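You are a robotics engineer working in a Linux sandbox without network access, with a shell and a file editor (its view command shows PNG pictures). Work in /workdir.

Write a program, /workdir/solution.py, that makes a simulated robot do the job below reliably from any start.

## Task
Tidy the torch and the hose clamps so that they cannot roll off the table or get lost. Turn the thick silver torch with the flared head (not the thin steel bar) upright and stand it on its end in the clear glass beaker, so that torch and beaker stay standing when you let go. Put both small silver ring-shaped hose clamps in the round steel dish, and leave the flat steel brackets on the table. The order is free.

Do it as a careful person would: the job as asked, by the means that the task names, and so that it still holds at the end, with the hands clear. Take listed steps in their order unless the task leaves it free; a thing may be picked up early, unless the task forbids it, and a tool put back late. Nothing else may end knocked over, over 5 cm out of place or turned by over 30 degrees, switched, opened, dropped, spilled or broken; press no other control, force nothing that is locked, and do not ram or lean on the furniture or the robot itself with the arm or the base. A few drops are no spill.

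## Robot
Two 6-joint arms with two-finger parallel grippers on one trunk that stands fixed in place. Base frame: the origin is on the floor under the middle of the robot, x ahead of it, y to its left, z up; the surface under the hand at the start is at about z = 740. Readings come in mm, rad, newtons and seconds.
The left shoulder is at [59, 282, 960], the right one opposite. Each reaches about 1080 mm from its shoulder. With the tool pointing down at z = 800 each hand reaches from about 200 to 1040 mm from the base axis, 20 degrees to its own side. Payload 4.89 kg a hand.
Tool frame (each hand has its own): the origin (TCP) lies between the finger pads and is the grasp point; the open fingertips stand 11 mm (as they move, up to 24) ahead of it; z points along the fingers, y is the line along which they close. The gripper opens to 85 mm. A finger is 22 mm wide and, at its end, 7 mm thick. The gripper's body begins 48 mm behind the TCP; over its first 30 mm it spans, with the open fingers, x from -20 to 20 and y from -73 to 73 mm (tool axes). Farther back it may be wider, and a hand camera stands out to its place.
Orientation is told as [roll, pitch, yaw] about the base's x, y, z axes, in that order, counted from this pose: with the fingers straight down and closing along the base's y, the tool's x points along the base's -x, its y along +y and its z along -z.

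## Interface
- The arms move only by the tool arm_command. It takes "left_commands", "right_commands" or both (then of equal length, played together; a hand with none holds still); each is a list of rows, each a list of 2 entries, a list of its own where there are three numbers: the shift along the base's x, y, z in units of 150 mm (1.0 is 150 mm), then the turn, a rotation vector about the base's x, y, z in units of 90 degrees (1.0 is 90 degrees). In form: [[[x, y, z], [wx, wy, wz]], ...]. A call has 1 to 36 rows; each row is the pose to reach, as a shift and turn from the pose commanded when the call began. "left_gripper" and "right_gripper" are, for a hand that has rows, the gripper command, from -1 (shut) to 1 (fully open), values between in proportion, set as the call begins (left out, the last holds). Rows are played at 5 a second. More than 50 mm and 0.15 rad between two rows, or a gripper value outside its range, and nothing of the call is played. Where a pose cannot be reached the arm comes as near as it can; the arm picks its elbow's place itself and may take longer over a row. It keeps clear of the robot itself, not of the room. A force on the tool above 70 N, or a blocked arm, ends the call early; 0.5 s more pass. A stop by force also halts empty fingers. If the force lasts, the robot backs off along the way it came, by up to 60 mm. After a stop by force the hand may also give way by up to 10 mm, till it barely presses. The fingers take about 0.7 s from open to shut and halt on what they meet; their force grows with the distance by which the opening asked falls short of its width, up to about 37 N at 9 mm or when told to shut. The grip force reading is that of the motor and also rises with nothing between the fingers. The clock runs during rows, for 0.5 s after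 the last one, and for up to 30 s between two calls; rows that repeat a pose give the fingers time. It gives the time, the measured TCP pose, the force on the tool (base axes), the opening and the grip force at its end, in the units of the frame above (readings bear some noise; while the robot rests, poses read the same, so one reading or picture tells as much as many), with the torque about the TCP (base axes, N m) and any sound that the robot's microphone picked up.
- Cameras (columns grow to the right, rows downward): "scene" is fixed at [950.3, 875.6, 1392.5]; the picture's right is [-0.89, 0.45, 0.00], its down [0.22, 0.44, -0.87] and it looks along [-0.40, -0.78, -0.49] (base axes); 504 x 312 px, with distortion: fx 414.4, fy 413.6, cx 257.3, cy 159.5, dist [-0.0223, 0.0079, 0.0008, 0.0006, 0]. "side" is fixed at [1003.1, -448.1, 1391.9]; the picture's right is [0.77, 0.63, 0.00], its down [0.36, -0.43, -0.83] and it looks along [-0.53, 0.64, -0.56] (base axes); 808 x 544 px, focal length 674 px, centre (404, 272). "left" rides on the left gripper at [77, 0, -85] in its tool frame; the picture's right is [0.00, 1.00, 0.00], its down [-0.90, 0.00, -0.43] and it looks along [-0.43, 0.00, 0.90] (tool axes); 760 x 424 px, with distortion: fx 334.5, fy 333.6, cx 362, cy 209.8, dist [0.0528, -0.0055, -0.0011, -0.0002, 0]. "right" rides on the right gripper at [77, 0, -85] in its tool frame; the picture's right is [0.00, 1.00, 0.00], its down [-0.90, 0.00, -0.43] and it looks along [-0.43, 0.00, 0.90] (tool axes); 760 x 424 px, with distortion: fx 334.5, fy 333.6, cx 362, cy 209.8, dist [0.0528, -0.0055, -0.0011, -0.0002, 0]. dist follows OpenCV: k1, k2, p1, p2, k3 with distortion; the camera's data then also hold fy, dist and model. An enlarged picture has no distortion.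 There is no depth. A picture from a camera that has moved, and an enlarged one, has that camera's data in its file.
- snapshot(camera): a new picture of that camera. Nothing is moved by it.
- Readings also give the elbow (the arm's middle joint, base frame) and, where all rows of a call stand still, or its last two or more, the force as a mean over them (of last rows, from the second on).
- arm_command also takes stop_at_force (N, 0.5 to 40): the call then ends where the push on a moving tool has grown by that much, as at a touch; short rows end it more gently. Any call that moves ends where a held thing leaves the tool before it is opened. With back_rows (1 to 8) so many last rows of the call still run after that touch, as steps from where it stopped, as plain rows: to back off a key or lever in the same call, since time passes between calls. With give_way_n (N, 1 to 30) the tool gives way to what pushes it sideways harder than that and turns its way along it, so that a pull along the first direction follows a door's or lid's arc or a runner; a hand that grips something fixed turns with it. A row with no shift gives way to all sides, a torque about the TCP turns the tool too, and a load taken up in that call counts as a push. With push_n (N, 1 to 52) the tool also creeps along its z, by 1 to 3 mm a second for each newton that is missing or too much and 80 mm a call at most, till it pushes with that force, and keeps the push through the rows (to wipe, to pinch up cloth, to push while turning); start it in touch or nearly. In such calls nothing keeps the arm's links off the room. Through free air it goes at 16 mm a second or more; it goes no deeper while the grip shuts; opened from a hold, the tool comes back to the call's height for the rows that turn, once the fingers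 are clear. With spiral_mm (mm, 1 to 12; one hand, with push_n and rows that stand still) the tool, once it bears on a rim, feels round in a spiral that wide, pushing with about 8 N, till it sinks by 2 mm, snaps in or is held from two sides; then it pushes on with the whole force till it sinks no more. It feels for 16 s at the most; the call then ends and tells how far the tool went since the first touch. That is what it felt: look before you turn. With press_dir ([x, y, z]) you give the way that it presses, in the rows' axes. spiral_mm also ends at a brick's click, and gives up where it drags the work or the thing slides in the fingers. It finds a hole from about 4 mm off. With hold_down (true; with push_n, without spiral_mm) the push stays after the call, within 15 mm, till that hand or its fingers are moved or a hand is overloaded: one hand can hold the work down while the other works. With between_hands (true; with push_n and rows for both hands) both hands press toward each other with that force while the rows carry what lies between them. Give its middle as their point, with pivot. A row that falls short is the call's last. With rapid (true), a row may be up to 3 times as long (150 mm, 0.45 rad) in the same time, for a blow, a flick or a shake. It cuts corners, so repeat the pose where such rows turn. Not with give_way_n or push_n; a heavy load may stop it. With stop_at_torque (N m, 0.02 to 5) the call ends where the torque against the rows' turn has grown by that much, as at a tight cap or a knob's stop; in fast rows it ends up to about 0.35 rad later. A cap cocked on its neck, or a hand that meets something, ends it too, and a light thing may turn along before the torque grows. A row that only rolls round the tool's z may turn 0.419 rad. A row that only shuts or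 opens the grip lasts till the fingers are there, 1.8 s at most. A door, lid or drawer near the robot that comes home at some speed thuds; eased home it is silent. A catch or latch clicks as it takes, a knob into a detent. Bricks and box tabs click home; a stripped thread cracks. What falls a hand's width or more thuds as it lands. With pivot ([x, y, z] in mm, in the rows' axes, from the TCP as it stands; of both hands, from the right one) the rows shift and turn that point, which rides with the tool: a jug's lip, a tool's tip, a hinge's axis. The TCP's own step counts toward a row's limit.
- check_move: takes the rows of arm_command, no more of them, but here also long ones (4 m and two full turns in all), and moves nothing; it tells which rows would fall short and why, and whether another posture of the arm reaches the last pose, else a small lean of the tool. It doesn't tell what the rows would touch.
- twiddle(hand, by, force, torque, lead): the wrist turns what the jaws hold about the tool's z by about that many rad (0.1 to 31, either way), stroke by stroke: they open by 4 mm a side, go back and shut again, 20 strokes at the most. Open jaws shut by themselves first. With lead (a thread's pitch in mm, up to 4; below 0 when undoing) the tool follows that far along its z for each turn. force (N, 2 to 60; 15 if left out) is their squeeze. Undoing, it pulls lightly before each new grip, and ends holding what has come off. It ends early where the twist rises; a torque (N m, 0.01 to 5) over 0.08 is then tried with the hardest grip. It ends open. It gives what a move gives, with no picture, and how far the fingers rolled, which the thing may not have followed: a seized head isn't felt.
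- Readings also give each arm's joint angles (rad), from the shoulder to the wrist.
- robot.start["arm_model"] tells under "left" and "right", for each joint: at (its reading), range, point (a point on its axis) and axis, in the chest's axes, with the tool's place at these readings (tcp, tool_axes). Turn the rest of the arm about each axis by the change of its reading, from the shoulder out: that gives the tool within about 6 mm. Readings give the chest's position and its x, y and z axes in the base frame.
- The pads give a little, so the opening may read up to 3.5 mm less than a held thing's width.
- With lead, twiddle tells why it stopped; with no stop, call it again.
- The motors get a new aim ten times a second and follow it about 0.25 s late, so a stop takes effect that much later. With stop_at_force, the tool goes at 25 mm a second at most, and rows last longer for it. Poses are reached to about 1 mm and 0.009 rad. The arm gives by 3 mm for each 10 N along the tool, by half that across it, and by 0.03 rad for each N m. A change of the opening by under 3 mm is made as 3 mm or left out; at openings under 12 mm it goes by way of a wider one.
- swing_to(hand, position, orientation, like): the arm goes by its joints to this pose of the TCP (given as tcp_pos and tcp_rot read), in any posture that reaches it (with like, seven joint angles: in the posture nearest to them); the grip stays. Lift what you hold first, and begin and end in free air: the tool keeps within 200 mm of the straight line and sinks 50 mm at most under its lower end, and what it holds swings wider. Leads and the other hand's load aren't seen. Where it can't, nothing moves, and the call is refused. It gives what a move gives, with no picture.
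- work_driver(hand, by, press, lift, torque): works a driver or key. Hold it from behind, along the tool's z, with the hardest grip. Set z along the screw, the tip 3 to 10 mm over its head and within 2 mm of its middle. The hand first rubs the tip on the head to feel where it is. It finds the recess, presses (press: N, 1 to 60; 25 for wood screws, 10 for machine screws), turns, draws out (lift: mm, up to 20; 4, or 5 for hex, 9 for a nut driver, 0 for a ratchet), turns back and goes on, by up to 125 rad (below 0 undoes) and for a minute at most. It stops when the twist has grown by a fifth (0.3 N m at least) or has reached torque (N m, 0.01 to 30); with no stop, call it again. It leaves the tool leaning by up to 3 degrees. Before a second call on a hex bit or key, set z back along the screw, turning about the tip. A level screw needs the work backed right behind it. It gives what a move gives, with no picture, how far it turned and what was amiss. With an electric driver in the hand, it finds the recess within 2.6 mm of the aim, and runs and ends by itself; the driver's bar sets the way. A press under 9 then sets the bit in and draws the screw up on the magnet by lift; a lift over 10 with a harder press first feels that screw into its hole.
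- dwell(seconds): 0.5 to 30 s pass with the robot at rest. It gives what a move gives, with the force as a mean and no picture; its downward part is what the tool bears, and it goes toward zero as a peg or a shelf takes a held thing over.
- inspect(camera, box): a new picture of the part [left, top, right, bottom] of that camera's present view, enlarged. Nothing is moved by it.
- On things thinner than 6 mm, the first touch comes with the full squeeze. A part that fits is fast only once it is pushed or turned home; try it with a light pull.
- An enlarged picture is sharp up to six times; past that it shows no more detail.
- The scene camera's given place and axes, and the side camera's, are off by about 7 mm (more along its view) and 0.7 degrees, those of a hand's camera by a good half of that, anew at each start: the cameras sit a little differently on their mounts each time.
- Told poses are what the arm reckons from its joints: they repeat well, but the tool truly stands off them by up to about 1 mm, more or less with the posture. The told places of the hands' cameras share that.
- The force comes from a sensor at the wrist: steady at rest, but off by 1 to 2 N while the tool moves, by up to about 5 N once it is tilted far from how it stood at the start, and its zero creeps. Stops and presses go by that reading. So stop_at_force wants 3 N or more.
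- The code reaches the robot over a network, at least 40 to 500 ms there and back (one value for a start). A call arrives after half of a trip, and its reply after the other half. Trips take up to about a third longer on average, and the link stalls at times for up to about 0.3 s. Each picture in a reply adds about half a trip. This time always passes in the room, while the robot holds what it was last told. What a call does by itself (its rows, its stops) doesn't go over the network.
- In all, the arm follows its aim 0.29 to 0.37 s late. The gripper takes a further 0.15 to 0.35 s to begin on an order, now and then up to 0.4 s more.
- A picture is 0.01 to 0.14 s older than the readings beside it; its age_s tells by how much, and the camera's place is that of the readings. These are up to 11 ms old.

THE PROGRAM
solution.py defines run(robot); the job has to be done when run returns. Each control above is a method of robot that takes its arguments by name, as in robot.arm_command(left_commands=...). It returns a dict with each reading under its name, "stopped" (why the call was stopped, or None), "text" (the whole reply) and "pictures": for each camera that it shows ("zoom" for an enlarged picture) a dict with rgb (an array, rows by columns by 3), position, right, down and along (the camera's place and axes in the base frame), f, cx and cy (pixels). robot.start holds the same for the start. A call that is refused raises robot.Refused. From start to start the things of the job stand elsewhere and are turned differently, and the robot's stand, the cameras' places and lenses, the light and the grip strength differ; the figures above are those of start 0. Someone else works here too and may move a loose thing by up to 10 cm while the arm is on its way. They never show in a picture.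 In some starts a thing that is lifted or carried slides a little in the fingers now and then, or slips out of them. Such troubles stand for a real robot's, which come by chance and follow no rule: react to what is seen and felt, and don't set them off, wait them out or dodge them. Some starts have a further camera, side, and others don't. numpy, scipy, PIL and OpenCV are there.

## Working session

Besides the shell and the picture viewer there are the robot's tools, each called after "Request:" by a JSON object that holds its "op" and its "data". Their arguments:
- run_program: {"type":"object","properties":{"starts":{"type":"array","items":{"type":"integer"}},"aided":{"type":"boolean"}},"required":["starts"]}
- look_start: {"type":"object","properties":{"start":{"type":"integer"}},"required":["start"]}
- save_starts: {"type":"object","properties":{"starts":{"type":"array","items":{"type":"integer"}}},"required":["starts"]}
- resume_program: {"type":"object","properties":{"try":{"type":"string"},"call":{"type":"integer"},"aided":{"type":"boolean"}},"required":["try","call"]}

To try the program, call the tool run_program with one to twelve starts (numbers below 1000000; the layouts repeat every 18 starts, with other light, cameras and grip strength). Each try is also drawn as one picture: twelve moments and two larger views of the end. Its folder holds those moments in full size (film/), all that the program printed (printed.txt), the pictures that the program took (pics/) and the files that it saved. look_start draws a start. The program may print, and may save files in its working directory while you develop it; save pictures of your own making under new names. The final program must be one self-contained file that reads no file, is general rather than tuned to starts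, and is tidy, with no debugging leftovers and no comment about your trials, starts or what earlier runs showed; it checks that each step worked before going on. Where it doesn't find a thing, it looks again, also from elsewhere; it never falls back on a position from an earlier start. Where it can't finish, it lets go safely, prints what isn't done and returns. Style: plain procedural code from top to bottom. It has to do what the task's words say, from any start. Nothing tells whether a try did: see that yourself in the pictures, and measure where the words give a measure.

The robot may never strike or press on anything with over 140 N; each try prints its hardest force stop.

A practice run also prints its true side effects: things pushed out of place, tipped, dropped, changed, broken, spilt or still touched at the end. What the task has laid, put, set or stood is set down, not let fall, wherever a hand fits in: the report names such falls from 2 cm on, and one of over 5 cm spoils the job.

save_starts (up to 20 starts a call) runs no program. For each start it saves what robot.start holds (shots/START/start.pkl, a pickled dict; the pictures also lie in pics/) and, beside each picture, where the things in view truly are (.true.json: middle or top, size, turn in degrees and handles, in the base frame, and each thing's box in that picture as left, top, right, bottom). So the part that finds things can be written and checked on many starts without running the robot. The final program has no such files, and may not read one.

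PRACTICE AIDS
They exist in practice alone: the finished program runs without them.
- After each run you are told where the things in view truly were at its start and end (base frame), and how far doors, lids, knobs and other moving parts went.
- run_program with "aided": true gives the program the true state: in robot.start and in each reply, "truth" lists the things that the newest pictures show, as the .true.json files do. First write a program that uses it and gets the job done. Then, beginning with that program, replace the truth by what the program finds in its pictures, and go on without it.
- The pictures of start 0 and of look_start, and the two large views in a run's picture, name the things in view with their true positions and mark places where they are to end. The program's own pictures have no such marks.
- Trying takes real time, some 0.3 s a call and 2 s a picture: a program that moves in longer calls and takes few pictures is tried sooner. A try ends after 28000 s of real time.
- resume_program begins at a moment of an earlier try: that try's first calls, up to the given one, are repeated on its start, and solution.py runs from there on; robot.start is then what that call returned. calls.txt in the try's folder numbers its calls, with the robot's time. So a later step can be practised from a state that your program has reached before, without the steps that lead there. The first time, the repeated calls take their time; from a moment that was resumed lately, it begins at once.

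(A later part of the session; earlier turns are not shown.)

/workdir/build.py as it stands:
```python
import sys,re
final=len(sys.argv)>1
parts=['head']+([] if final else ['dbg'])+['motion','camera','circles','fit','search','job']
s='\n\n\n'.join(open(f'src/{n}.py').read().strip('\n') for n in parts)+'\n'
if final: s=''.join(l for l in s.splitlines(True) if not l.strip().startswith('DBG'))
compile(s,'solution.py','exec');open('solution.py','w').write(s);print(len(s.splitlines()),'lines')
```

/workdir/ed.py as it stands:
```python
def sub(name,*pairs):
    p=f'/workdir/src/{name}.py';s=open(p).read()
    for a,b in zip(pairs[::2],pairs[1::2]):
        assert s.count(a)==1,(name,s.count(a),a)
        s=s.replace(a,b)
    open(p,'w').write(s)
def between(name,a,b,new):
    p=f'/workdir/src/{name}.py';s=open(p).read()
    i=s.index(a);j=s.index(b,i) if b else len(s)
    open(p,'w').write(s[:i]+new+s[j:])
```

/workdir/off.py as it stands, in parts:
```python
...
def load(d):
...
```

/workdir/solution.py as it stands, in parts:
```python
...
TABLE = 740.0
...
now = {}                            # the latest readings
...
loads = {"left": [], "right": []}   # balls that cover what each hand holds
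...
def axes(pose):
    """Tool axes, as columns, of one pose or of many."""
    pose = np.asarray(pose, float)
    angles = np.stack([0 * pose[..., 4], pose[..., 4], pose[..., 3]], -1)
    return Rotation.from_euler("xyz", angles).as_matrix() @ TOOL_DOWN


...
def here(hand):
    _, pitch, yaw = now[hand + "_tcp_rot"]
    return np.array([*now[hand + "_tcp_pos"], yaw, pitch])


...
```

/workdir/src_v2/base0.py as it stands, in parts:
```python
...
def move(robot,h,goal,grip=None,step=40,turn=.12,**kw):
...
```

Request:
{"op": "run_program", "data": {"starts": [94016,216022,660034,771037]}}

```text
start 94016: the program ran to its end; ended at 486 s after 235 calls; force stops 0; side effects: none; picture: runs/011_start94016/film.png
truly, at the start (base frame, mm): torch middle [494.0, -77.0, 762.0], turned 37.0 degrees; measuring beaker middle [408.0, -215.0, 787.0], turned -54.0 degrees; hose clamp middle [869.0, 254.0, 750.0], turned -90.0 degrees; parts dish middle [508.0, 373.0, 761.0], turned 157.0 degrees; hose clamp middle [899.0, 189.0, 750.0], turned -90.0 degrees; plus key middle [716.0, 246.0, 785.0], slid to -0.0 (shut 0.0, open 2.0); power key middle [703.0, 244.0, 771.0], slid to -0.0 (shut 0.0, open 2.0); minus key middle [690.0, 242.0, 757.0], slid to -0.0 (shut 0.0, open 2.0); extension bar middle [435.0, 90.0, 749.0], turned 0.0 degrees; handlebar display middle [733.0, 219.0, 767.0], turned -90.0 degrees; display lead middle [723.0, 339.0, 752.0]
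truly, at the end (base frame, mm): torch middle [410.0, -217.0, 826.0], turned 131.0 degrees; measuring beaker middle [408.0, -215.0, 787.0], turned -54.0 degrees; hose clamp middle [493.0, 345.0, 760.0], turned -99.0 degrees; parts dish middle [508.0, 373.0, 761.0], turned 157.0 degrees; hose clamp middle [507.0, 398.0, 760.0], turned -91.0 degrees; right clamp screw middle [500.0, 380.0, 760.0], turned to 0.4 degrees (shut 0.0, open 360.0); right clamp band middle [527.0, 401.0, 760.0], turned to 0.0 degrees (shut 0.0, open 15.0); left clamp band middle [513.0, 344.0, 760.0], turned to 0.0 degrees (shut 0.0, open 15.0); left clamp screw middle [483.0, 327.0, 760.0], turned to 0.4 degrees (shut 0.0, open 360.0)
truly, parts that move: plus key slides from 0 (shut) to 2 (open) mm: -0 at the start, -0 to -0 on the way, -0 at the end; power key slides from 0 (shut) to 2 (open) mm: -0 at the start, -0 to -0 on the way, -0 at the end; minus key slides from 0 (shut) to 2 (open) mm: -0 at the start, -0 to -0 on the way, -0 at the end; zip slider slides from 0 (shut) to 197 (open) mm: 0 at the start, 0 to 0 on the way, 0 at the end; throttle grip turns from 0 (shut) to 65 (open) degrees: -0 at the start, -0 to -0 on the way, -0 at the end; left clamp screw turns from 0 (shut) to 360 (open) degrees: 0 at the start, 0 to 0.4 on the way, 0.4 at the end; left clamp band turns from 0 (shut) to 15 (open) degrees: -0 at the start, -0 to -0 on the way, 0 at the end; right clamp screw turns from 0 (shut) to 360 (open) degrees: -0 at the start, -0 to 0.4 on the way, 0.4 at the end
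Done: both hose clamps lie in the dish and the torch stands in the beaker.

start 216022: the program ran to its end; ended at 318 s after 167 calls; force stops 0; side effects: none; picture: runs/011_start216022/film.png
truly, at the start (base frame, mm): torch middle [590.0, -206.0, 762.0], turned 87.0 degrees; measuring beaker middle [434.0, -528.0, 787.0], turned 7.0 degrees; hose clamp middle [919.0, 204.0, 750.0], turned -90.0 degrees; parts dish middle [530.0, 185.0, 761.0], turned 107.0 degrees; hose clamp middle [949.0, 139.0, 750.0], turned -90.0 degrees; plus key middle [766.0, 196.0, 785.0], slid to -0.0 (shut 0.0, open 2.0); power key middle [753.0, 194.0, 771.0], slid to -0.0 (shut 0.0, open 2.0); minus key middle [740.0, 192.0, 757.0], slid to -0.0 (shut 0.0, open 2.0); handlebar display middle [783.0, 169.0, 767.0], turned -90.0 degrees; extension bar middle [550.0, -6.0, 749.0], turned 0.0 degrees; display lead middle [773.0, 289.0, 752.0]; zip slider middle [808.0, 63.0, 765.0], slid to 0.0 (shut 0.0, open 197.0); throttle grip middle [855.0, 281.0, 760.0], turned to -0.0 degrees (shut 0.0, open 65.0); cut-off brake middle [818.0, -458.0, 756.0], turned -90.0 degrees
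truly, at the end (base frame, mm): torch middle [434.0, -528.0, 826.0], turned -81.0 degrees; measuring beaker middle [434.0, -528.0, 787.0], turned 7.0 degrees; hose clamp middle [530.0, 210.0, 760.0], turned -82.0 degrees; parts dish middle [530.0, 185.0, 761.0], turned 107.0 degrees; hose clamp middle [519.0, 155.0, 760.0], turned -41.0 degrees; left clamp band middle [550.0, 216.0, 760.0], turned to 0.0 degrees (shut 0.0, open 15.0); left clamp screw middle [526.0, 191.0, 760.0], turned to 0.3 degrees (shut 0.0, open 360.0)
truly, parts that move: plus key slides from 0 (shut) to 2 (open) mm: -0 at the start, -0 to -0 on the way, -0 at the end; power key slides from 0 (shut) to 2 (open) mm: -0 at the start, -0 to -0 on the way, -0 at the end; minus key slides from 0 (shut) to 2 (open) mm: -0 at the start, -0 to -0 on the way, -0 at the end; zip slider slides from 0 (shut) to 197 (open) mm: 0 at the start, 0 to 0 on the way, 0 at the end; throttle grip turns from 0 (shut) to 65 (open) degrees: -0 at the start, -0 to -0 on the way, -0 at the end; left clamp band turns from 0 (shut) to 15 (open) degrees: -0 at the start, -0 to -0 on the way, 0 at the end; left clamp screw turns from 0 (shut) to 360 (open) degrees: 0 at the start, 0 to 0.3 on the way, 0.3 at the end; cut-off lever turns from 0 (shut) to 26 (open) degrees: -0 at the start, -0 to -0 on the way, -0 at the end
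Done: both hose clamps lie in the dish and the torch stands in the beaker.

start 660034: the program ran to its end; ended at 300 s after 153 calls; force stops 0; side effects: none; picture: runs/011_start660034/film.png
truly, at the start (base frame, mm): torch middle [638.0, 48.0, 762.0], turned 106.0 degrees; measuring beaker middle [475.0, -132.0, 787.0], turned 88.0 degrees; hose clamp middle [869.0, 254.0, 750.0], turned -90.0 degrees; parts dish middle [512.0, 407.0, 761.0], turned -36.0 degrees; hose clamp middle [899.0, 189.0, 750.0], turned -90.0 degrees; plus key middle [716.0, 246.0, 785.0], slid to -0.0 (shut 0.0, open 2.0); power key middle [703.0, 244.0, 771.0], slid to -0.0 (shut 0.0, open 2.0); display lead middle [723.0, 339.0, 752.0]; minus key middle [690.0, 243.0, 757.0], slid to -0.0 (shut 0.0, open 2.0); handlebar display middle [733.0, 219.0, 767.0], turned -90.0 degrees; extension bar middle [500.0, 140.0, 749.0], turned 0.0 degrees; throttle grip middle [804.0, 331.0, 760.0], turned to -0.0 degrees (shut 0.0, open 65.0)
truly, at the end (base frame, mm): torch middle [475.0, -131.0, 826.0], turned -82.0 degrees; measuring beaker middle [475.0, -132.0, 787.0], turned 88.0 degrees; hose clamp middle [498.0, 379.0, 760.0], turned -101.0 degrees; parts dish middle [512.0, 407.0, 761.0], turned -36.0 degrees; hose clamp middle [518.0, 431.0, 760.0], turned -91.0 degrees; right clamp screw middle [511.0, 413.0, 760.0], turned to 0.3 degrees (shut 0.0, open 360.0); right clamp band middle [538.0, 434.0, 760.0], turned to 0.0 degrees (shut 0.0, open 15.0); left clamp screw middle [488.0, 362.0, 760.0], turned to 0.3 degrees (shut 0.0, open 360.0); left clamp band middle [518.0, 378.0, 760.0], turned to 0.0 degrees (shut 0.0, open 15.0)
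truly, parts that move: plus key slides from 0 (shut) to 2 (open) mm: -0 at the start, -0 to -0 on the way, -0 at the end; power key slides from 0 (shut) to 2 (open) mm: -0 at the start, -0 to -0 on the way, -0 at the end; minus key slides from 0 (shut) to 2 (open) mm: -0 at the start, -0 to -0 on the way, -0 at the end; throttle grip turns from 0 (shut) to 65 (open) degrees: -0 at the start, -0 to -0 on the way, -0 at the end; zip slider slides from 0 (shut) to 197 (open) mm: 0 at the start, 0 to 0 on the way, 0 at the end; left clamp screw turns from 0 (shut) to 360 (open) degrees: 0 at the start, 0 to 0.3 on the way, 0.3 at the end; left clamp band turns from 0 (shut) to 15 (open) degrees: -0 at the start, -0 to -0 on the way, 0 at the end; right clamp screw turns from 0 (shut) to 360 (open) degrees: -0 at the start, -0 to 0.3 on the way, 0.3 at the end
Done: both hose clamps lie in the dish and the torch stands in the beaker.

start 771037: the program ran to its end; ended at 288 s after 154 calls; force stops 0; side effects: none; picture: runs/011_start771037/film.png
truly, at the start (base frame, mm): torch middle [554.0, 76.0, 762.0], turned 171.0 degrees; measuring beaker middle [542.0, -58.0, 787.0], turned -32.0 degrees; hose clamp middle [819.0, 304.0, 750.0], turned -90.0 degrees; parts dish middle [468.0, 648.0, 761.0], turned 110.0 degrees; hose clamp middle [849.0, 239.0, 750.0], turned -90.0 degrees; extension bar middle [450.0, 293.0, 749.0], turned 0.0 degrees; plus key middle [666.0, 296.0, 785.0], slid to -0.0 (shut 0.0, open 2.0); power key middle [653.0, 294.0, 771.0], slid to -0.0 (shut 0.0, open 2.0); minus key middle [640.0, 292.0, 757.0], slid to -0.0 (shut 0.0, open 2.0); display lead middle [673.0, 389.0, 752.0]; handlebar display middle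 [683.0, 269.0, 767.0], turned -90.0 degrees
truly, at the end (base frame, mm): torch middle [544.0, -59.0, 826.0], turned -5.0 degrees; measuring beaker middle [542.0, -58.0, 787.0], turned -32.0 degrees; hose clamp middle [447.0, 625.0, 760.0], turned -113.0 degrees; parts dish middle [468.0, 648.0, 761.0], turned 110.0 degrees; hose clamp middle [475.0, 671.0, 760.0], turned -91.0 degrees; left clamp screw middle [434.0, 611.0, 760.0], turned to 0.3 degrees (shut 0.0, open 360.0); left clamp band middle [467.0, 620.0, 760.0], turned to 0.0 degrees (shut 0.0, open 15.0); right clamp screw middle [468.0, 653.0, 760.0], turned to 0.4 degrees (shut 0.0, open 360.0); extension bar middle [450.0, 293.0, 749.0], turned 0.0 degrees; right clamp band middle [495.0, 674.0, 760.0], turned to 0.0 degrees (shut 0.0, open 15.0); plus key middle [666.0, 296.0, 785.0], slid to -0.0 (shut 0.0, open 2.0); display lead middle [673.0, 389.0, 752.0]; power key middle [653.0, 294.0, 771.0], slid to -0.0 (shut 0.0, open 2.0); minus key middle [640.0, 292.0, 757.0], slid to -0.0 (shut 0.0, open 2.0)
truly, parts that move: plus key slides from 0 (shut) to 2 (open) mm: -0 at the start, -0 to -0 on the way, -0 at the end; power key slides from 0 (shut) to 2 (open) mm: -0 at the start, -0 to -0 on the way, -0 at the end; minus key slides from 0 (shut) to 2 (open) mm: -0 at the start, -0 to -0 on the way, -0 at the end; zip slider slides from 0 (shut) to 197 (open) mm: 0 at the start, 0 to 0 on the way, 0 at the end; throttle grip turns from 0 (shut) to 65 (open) degrees: -0 at the start, -0 to -0 on the way, -0 at the end; left clamp screw turns from 0 (shut) to 360 (open) degrees: 0 at the start, 0 to 0.3 on the way, 0.3 at the end; case lid turns from 0 (shut) to 170 (open) degrees: -0 at the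 start, -0 to -0 on the way, -0 at the end; left clamp band turns from 0 (shut) to 15 (open) degrees: -0 at the start, -0 to -0 on the way, 0 at the end
Done: both hose clamps lie in the dish and the torch stands in the beaker.
```

```bash
cd /workdir; python ev.py '011_*'; grep -n -E ' (check|shift|torch grip) ' runs/011_start94016/dbg.txt | cut -c1-520
```

```text
011_start216022 318.3 END 2 True grips 5 1 glances 16 | SLIP@135.4 [954.9, 145.2, 841.7] SLIP@160.9 [951.4, 159.6, 839.3] SLIP@190.5 [784.0, 166.0, 880.0]
     hold -44/11/127:0.53 -45/10/124:0.49 -44/9/124:0.5 stands ['0.58'] touch [0, 6, 1]
011_start660034 300.1 END 2 True grips 2 3 glances 15 | SLIP@225.4 [661.4, -50.8, 879.6]
     hold -47/11/126:0.47 -47/13/126:0.47 -47/12/126:0.47 stands ['0.56'] touch [0, -1, 1]
011_start771037 288.1 END 2 True grips 2 3 glances 15 | SLIP@216.9 [612.4, 120.8, 820.9]
     hold -48/9/126:0.46 -49/12/127:0.49 -49/12/126:0.49 stands ['0.59'] touch [0, 0, 1]
011_start94016 486.2 END 2 True grips 2 13 glances 19 | shift@186.3 SLIP@212.3 [476.7, -92.8, 838.3] shift@235.2 STOP@274.8 z766.1 short@296.2 short@296.2 short@296.2 short@301.8 short@301.8 short@301.8 shift@305.9 STOP@339.9 z765.2 short@357.4 short@357.4
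     hold -48/12/126:0.44 -46/13/129:0.49 -45/13/129:0.5 stands ['0.55'] touch [-1, 0, 0]
75:74.8 check every row is in reach [0.03, 0.91, 0.0, 0.64, 1.4, 1.57, 0.04]
118:127.0 check every row is in reach [0.11, 1.09, 0.0, 0.33, 1.43, 1.42, 1.64]
173:186.3 shift left 0 [493.05, -77.74, 760.0, -0.39]
209:235.2 shift left 0 [490.27, -82.04, 760.0, -0.36]
248:296.2 torch grip right [451.38, -68.56, 766.49, 2.78, 0.79] True 45.38
249:296.2 check right hand would fall short: row 12, 13, 14, 15, 16, 17 (row 12: joint 6 at its end (1 is at the shoulder); short by 1.0 mm and 0.873 rad; another posture of the arm reaches the last pose) [0.41, 0.17, 0.0, 1.79, 1.85, 1.47, 0.77]
250:296.2 torch grip right [451.38, -68.56, 767.05, 2.78, 0.72] True 48.56
251:296.2 check right hand would fall short: row 11, 12, 13, 14, 15, 16 (row 11: joint 6 at its end (1 is at the shoulder); short by 1.0 mm and 0.89 rad; another posture of the arm reaches the last pose) [0.41, 0.17, 0.0, 1.79, 1.85, 1.47, 0.77]
252:296.2 torch grip right [451.38, -68.56, 765.42, 2.78, 0.89] True 40.03
253:296.2 check right hand would fall short: row 12, 13, 14, 15, 16, 17 (row 12: joint 6 at its end (1 is at the shoulder); short by 2.0 mm and 0.838 rad; another posture of the arm reaches the last pose) [0.41, 0.17, 0.0, 1.79, 1.85, 1.47, 0.77]
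256:301.8 torch grip left [451.38, -68.56, 766.49, 2.78, 0.79] True 45.38
257:301.8 check left hand would fall short: row 11, 12, 13, 14, 15, 16, 17, 18 (row 11: joint 6 at its end (1 is at the shoulder); short by 5.0 mm and 0.471 rad; another posture of the arm reaches the last pose) [-0.5, -0.34, 0.0, 1.98, 1.64, 1.57, -0.5]
258:301.8 torch grip left [451.38, -68.56, 767.05, 2.78, 0.72] True 48.56
259:301.8 check left hand would fall short: row 11, 12, 13, 14, 15, 16, 17, 18 (row 11: joint 6 at its end (1 is at the shoulder); short by 5.0 mm and 0.471 rad; another posture of the arm reaches the last pose) [-0.5, -0.34, 0.0, 1.98, 1.64, 1.57, -0.5]
260:301.8 torch grip left [451.38, -68.56, 765.42, 2.78, 0.89] True 40.03
261:301.8 check left hand would fall short: row 11, 12, 13, 14, 15, 16, 17, 18, 19 (row 11: joint 6 at its end (1 is at the shoulder); short by 7.0 mm and 0.646 rad; another posture of the arm reaches the last pose) [-0.5, -0.34, 0.0, 1.98, 1.64, 1.57, -0.5]
265:305.9 shift right 0 [490.72, -83.25, 760.0, -0.36]
300:357.4 torch grip right [452.18, -68.82, 766.49, 2.79, 0.79] True 45.38
301:357.4 check right hand would fall short: row 12, 13, 14, 15, 16, 17 (row 12: joint 6 at its end (1 is at the shoulder); short by 1.0 mm and 0.873 rad; another posture of the arm reaches the last pose) [0.41, 0.17, 0.0, 1.79, 1.85, 1.47, 0.76]
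302:357.4 torch grip right [452.18, -68.82, 767.05, 2.79, 0.72] True 48.56
303:357.4 check right hand would fall short: row 11, 12, 13, 14, 15, 16 (row 11: joint 6 at its end (1 is at the shoulder); short by 1.0 mm and 0.89 rad; another posture of the arm reaches the last pose) [0.41, 0.17, 0.0, 1.79, 1.85, 1.47, 0.76]
304:357.4 torch grip right [452.18, -68.82, 765.42, 2.79, 0.89] True 40.03
305:357.4 check right hand would fall short: row 12, 13, 14, 15, 16, 17 (row 12: joint 6 at its end (1 is at the shoulder); short by 2.0 mm and 0.838 rad; another posture of the arm reaches the last pose) [0.41, 0.17, 0.0, 1.79, 1.85, 1.47, 0.76]
308:362.9 torch grip left [452.18, -68.82, 766.49, 2.79, 0.79] True 45.38
309:362.9 check left hand would fall short: row 11, 12, 13, 14, 15, 16, 17, 18 (row 11: joint 6 at its end (1 is at the shoulder); short by 5.0 mm and 0.471 rad; another posture of the arm reaches the last pose) [-0.5, -0.34, 0.0, 1.98, 1.64, 1.57, -0.5]
310:362.9 torch grip left [452.18, -68.82, 767.05, 2.79, 0.72] True 48.56
311:362.9 check left hand would fall short: row 11, 12, 13, 14, 15, 16, 17, 18 (row 11: joint 6 at its end (1 is at the shoulder); short by 5.0 mm and 0.471 rad; another posture of the arm reaches the last pose) [-0.5, -0.34, 0.0, 1.98, 1.64, 1.57, -0.5]
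312:362.9 torch grip left [452.18, -68.82, 765.42, 2.79, 0.89] True 40.03
313:362.9 check left hand would fall short: row 11, 12, 13, 14, 15, 16, 17, 18, 19 (row 11: joint 6 at its end (1 is at the shoulder); short by 7.0 mm and 0.628 rad; another posture of the arm reaches the last pose) [-0.5, -0.34, 0.0, 1.98, 1.64, 1.57, -0.5]
317:367.0 shift right 0 [491.58, -83.37, 760.0, -0.35]
352:418.0 torch grip right [452.14, -69.57, 766.49, 2.79, 0.79] True 45.38
353:418.0 check every row is in reach [0.41, 0.16, 0.0, 1.8, 1.86, 1.47, 0.75]
369:441.9 check every row is in reach [0.76, 0.4, 0.0, 2.22, 3.02, 2.26, -2.17]
```

```bash
cd /workdir; sed -n 243,249p runs/011_start94016/dbg.txt | cut -c1-200; sed -n 347,353p runs/011_start94016/dbg.txt | cut -c1-200; grep -n '  mv right' runs/011_start94016/dbg.txt | awk -F: '$1<249' | tail -1 | cut -c1-200;  grep -n '  mv right' runs/011_start94016/dbg.txt | awk -F: '$1<353' | tail -1 | cut -c1-200
cat > t_wrap.py <<'E'
import numpy as np, re, ast
src = open('final_v1.py').read(); g = {}; exec(src, g)
L = open('runs/011_start94016/dbg.txt').read().splitlines()
for line in (248, 352):
    mv = [l for l in L[:line] if '  mv right' in l][-1]
    pose = np.array(ast.literal_eval(re.findall(r'\[[^\]]*\]', mv)[0]))
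    grip = np.array(ast.literal_eval(re.findall(r'\[[^\]]*\]', L[line - 1])[0]))
    g['now'].update({'right_tcp_pos': pose[:3], 'right_tcp_rot': [0, pose[4], pose[3]]})
    way = g['route']('right', pose, g['raised'](grip, grip[2] + 80), 85)
    path = g['path_through'](way + [g['raised'](way[-1], grip[2])], 120, 0.4)
    rows = np.array(g['rows_for']('right', path))
    print(line, pose[3], '->', way[-1][3], np.round(rows[:, 1, 2] * np.pi / 2, 2))
E
python t_wrap.py
```

```text
296.2   mv right [460.11, -70.79, 979.71, -0.36, 0.15] [459.7, -70.4, 979.0] F [0.1, -0.3, -0.1] o 85.1  
296.2   pic 55 right [490.0, -82.0, 760.0] 
296.2 glance torch [[0.95, [490.0, -85.52, 760.0, 2.75]], [0.54, [452.0, 80.48, 760.0, 0.0]]]
296.2   pic 56 right [490.0, -86.0, 760.0, 3.0] 
296.2 torch [[0.25, 460.79, -72.47, 2.8], [0.55, 490.72, -83.25, 5.93]]
296.2 torch grip right [451.38, -68.56, 766.49, 2.78, 0.79] True 45.38
296.2 check right hand would fall short: row 12, 13, 14, 15, 16, 17 (row 12: joint 6 at its end (1 is at the shoulder); short by 1.0 mm and 0.873 rad; another posture of the arm reaches the last pose)
418.0   mv right [461.35, -72.32, 979.71, -0.35, 0.15] [461.5, -72.7, 980.1] F [0.6, -0.4, -0.1] o 85.1  
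418.0   pic 71 right [492.0, -83.0, 760.0] 
418.0 glance torch [[0.95, [499.25, -89.28, 760.0, 2.75]], [0.54, [455.25, 80.72, 760.0, 0.0]]]
418.0   pic 72 right [499.0, -89.0, 760.0, 3.0] 
418.0 torch [[0.24, 461.79, -73.4, 2.8], [0.55, 491.51, -84.19, 5.93]]
418.0 torch grip right [452.14, -69.57, 766.49, 2.79, 0.79] True 45.38
418.0 check every row is in reach [0.41, 0.16, 0.0, 1.8, 1.86, 1.47, 0.75]
243:296.2   mv right [460.11, -70.79, 979.71, -0.36, 0.15] [459.7, -70.4, 979.0] F [0.1, -0.3, -0.1] o 85.1  
347:418.0   mv right [461.35, -72.32, 979.71, -0.35, 0.15] [461.5, -72.7, 980.1] F [0.6, -0.4, -0.1] o 85.1  
248 -0.36 -> 2.78 [0.07 0.14 0.35 0.7  1.04 1.39 1.72 2.06 2.38 2.69 2.9  2.98 2.98 2.98
 2.98 2.98 2.98]
352 -0.35 -> 2.7900000000000005 [0.07 0.14 0.35 0.7  1.04 1.39 1.72 2.06 2.38 2.69 2.9  2.98 2.98 2.98
 2.98 2.98 2.98]
```

```bash
cd /workdir; python - <<'E'
from ed import sub
sub('motion',
'''    turns = Rotation.from_matrix(axes(path) @ frame.T).as_rotvec()
''',
'''    turns = Rotation.from_matrix(axes(path) @ frame.T).as_rotvec()
    for before, turn in zip(turns, turns[1:]):
        long_way = turn * (1 - 2 * np.pi / max(np.linalg.norm(turn), 1e-9))
        if np.linalg.norm(long_way - before) < np.linalg.norm(turn - before):
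            turn[:] = long_way
''',
'''    """Whether the fingers still have their load."""
    if now[hand + "_opening"] < 22 or "left the tool" in (now["stopped"] or ""):
        loads[hand] = []
''',
'''    """Whether the fingers still have their load."""
    if loads[hand] and (now[hand + "_opening"] < 22 or "left the tool" in (now["stopped"] or "")):
        print(f"The {hand} hand lost its load, {here(hand)[2] - TABLE:.0f} mm above the table.")
        loads[hand] = []
''')
sub('job',
'''    for x, y, turn in sorted(moves, key=lambda move: np.hypot(*move[:2]) + 50 * abs(move[2])):
''',
'''    for x, y, turn in sorted(moves, key=lambda move: np.hypot(*move[:2]) + 50 * abs(move[2]))[1:]:
''',
'''"""Ways for the torch to lie nearby on bare wood, clear of the edge, the dish and the beaker; nearest first."""''',
'''"""Other ways for the torch to lie on bare wood, clear of the edge, the dish and the beaker; nearest first."""''')
E
python build.py
python - <<'E'
import numpy as np
for f in ('final_v1.py', 'solution.py'):
    g = {}; exec(open('/workdir/' + f).read(), g)
    pose = np.array([460.11, -70.79, 979.71, -0.365, 0.15]); grip = np.array([451.38, -68.56, 766.49, 2.783, 0.79])
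    g['now'].update({'right_tcp_pos': pose[:3], 'right_tcp_rot': [0, pose[4], pose[3]]})
    way = g['route']('right', pose, g['raised'](grip, grip[2] + 80), 85)
    path = g['path_through'](way + [g['raised'](way[-1], grip[2])], 120, 0.4)
    print(f, np.round(np.array(g['rows_for']('right', path))[:, 1, 2] * np.pi / 2, 2))
E
grep -h ' check ' runs/00[0-9]_*/dbg.txt | grep 'fall short' | cut -c1-170 | sed 's/^[0-9.]* //' | sort | uniq -c | sort -rn | head -20
```

```text
1279 lines
final_v1.py [ 0.07  0.14  0.35  0.7   1.05  1.39  1.73  2.06  2.39  2.7   2.9  -2.98
 -2.98 -2.98 -2.98 -2.98 -2.98]
solution.py [0.07 0.14 0.35 0.7  1.05 1.39 1.73 2.06 2.39 2.7  2.9  2.99 2.99 2.99
 2.99 2.99 2.99]
```

Request:
{"op": "run_program", "data": {"starts": [94016]}}

```text
start 94016: the program ran to its end; ended at 292 s after 143 calls; force stops 0; side effects: none; picture: runs/012_start94016/film.png
truly, at the start (base frame, mm): torch middle [494.0, -77.0, 762.0], turned 37.0 degrees; measuring beaker middle [408.0, -215.0, 787.0], turned -54.0 degrees; hose clamp middle [869.0, 254.0, 750.0], turned -90.0 degrees; parts dish middle [508.0, 373.0, 761.0], turned 157.0 degrees; hose clamp middle [899.0, 189.0, 750.0], turned -90.0 degrees; plus key middle [716.0, 246.0, 785.0], slid to -0.0 (shut 0.0, open 2.0); power key middle [703.0, 244.0, 771.0], slid to -0.0 (shut 0.0, open 2.0); minus key middle [690.0, 242.0, 757.0], slid to -0.0 (shut 0.0, open 2.0); extension bar middle [435.0, 90.0, 749.0], turned 0.0 degrees; handlebar display middle [733.0, 219.0, 767.0], turned -90.0 degrees; display lead middle [723.0, 339.0, 752.0]
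truly, at the end (base frame, mm): torch middle [409.0, -215.0, 826.0], turned -82.0 degrees; measuring beaker middle [408.0, -215.0, 787.0], turned -54.0 degrees; hose clamp middle [493.0, 345.0, 760.0], turned -99.0 degrees; parts dish middle [508.0, 373.0, 761.0], turned 157.0 degrees; hose clamp middle [507.0, 398.0, 760.0], turned -98.0 degrees; right clamp screw middle [497.0, 381.0, 760.0], turned to 0.4 degrees (shut 0.0, open 360.0); right clamp band middle [527.0, 399.0, 760.0], turned to 0.0 degrees (shut 0.0, open 15.0); left clamp band middle [513.0, 345.0, 760.0], turned to 0.0 degrees (shut 0.0, open 15.0); left clamp screw middle [483.0, 328.0, 760.0], turned to 0.4 degrees (shut 0.0, open 360.0)
truly, parts that move: plus key slides from 0 (shut) to 2 (open) mm: -0 at the start, -0 to -0 on the way, -0 at the end; power key slides from 0 (shut) to 2 (open) mm: -0 at the start, -0 to -0 on the way, -0 at the end; minus key slides from 0 (shut) to 2 (open) mm: -0 at the start, -0 to -0 on the way, -0 at the end; zip slider slides from 0 (shut) to 197 (open) mm: 0 at the start, 0 to 0 on the way, 0 at the end; throttle grip turns from 0 (shut) to 65 (open) degrees: -0 at the start, -0 to -0 on the way, -0 at the end; left clamp screw turns from 0 (shut) to 360 (open) degrees: 0 at the start, 0 to 0.4 on the way, 0.4 at the end; left clamp band turns from 0 (shut) to 15 (open) degrees: -0 at the start, -0 to -0 on the way, 0 at the end; right clamp screw turns from 0 (shut) to 360 (open) degrees: -0 at the start, -0 to 0.4 on the way, 0.4 at the end
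Done: both hose clamps lie in the dish and the torch stands in the beaker.
```

```bash
cd /workdir; python ev.py '012_*'; grep -E ' (check|shift) ' runs/012_start94016/dbg.txt | cut -c1-120; python build.py final; cp solution.py final_v2.py; diff final_v1.py final_v2.py; grep -c -E 'DBG|truth|open\(|imwrite' solution.py; awk 'length>120' solution.py | wc -l; python -c "
s=[200000+1801*i+ (0) for i in range(18)]
print(s,[x%18 for x in s])"
```

```text
012_start94016 292.2 END 2 True grips 2 1 glances 13 | shift@188.9
     hold -48/12/126:0.47 -49/13/126:0.44 -49/13/126:0.45 stands ['0.56'] touch [-1, -1, 1]
76.5 check every row is in reach [0.03, 0.9, 0.0, 0.66, 1.41, 1.56, 0.03]
128.8 check every row is in reach [0.11, 1.08, 0.0, 0.35, 1.44, 1.43, 1.64]
188.9 shift left 0 [493.74, -77.9, 760.0, -0.39]
225.3 check every row is in reach [0.42, 0.18, 0.0, 1.76, 1.79, 1.61, -0.23]
249.4 check every row is in reach [0.42, 0.4, 0.0, 2.42, 3.57, 1.34, 2.92]
1234 lines
200a201,204
>     for before, turn in zip(turns, turns[1:]):
>         long_way = turn * (1 - 2 * np.pi / max(np.linalg.norm(turn), 1e-9))
>         if np.linalg.norm(long_way - before) < np.linalg.norm(turn - before):
>             turn[:] = long_way
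268c272,273
<     if now[hand + "_opening"] < 22 or "left the tool" in (now["stopped"] or ""):
---
>     if loads[hand] and (now[hand + "_opening"] < 22 or "left the tool" in (now["stopped"] or "")):
>         print(f"The {hand} hand lost its load, {here(hand)[2] - TABLE:.0f} mm above the table.")
1023c1028
<     """Ways for the torch to lie nearby on bare wood, clear of the edge, the dish and the beaker; nearest first."""
---
>     """Other ways for the torch to lie on bare wood, clear of the edge, the dish and the beaker; nearest first."""
1033c1038
<     for x, y, turn in sorted(moves, key=lambda move: np.hypot(*move[:2]) + 50 * abs(move[2])):
---
>     for x, y, turn in sorted(moves, key=lambda move: np.hypot(*move[:2]) + 50 * abs(move[2]))[1:]:
0
0
[200000, 201801, 203602, 205403, 207204, 209005, 210806, 212607, 214408, 216209, 218010, 219811, 221612, 223413, 225214, 227015, 228816, 230617] [2, 3, 4, 5, 6, 7, 8, 9, 10, 11, 12, 13, 14, 15, 16, 17, 0, 1]
```

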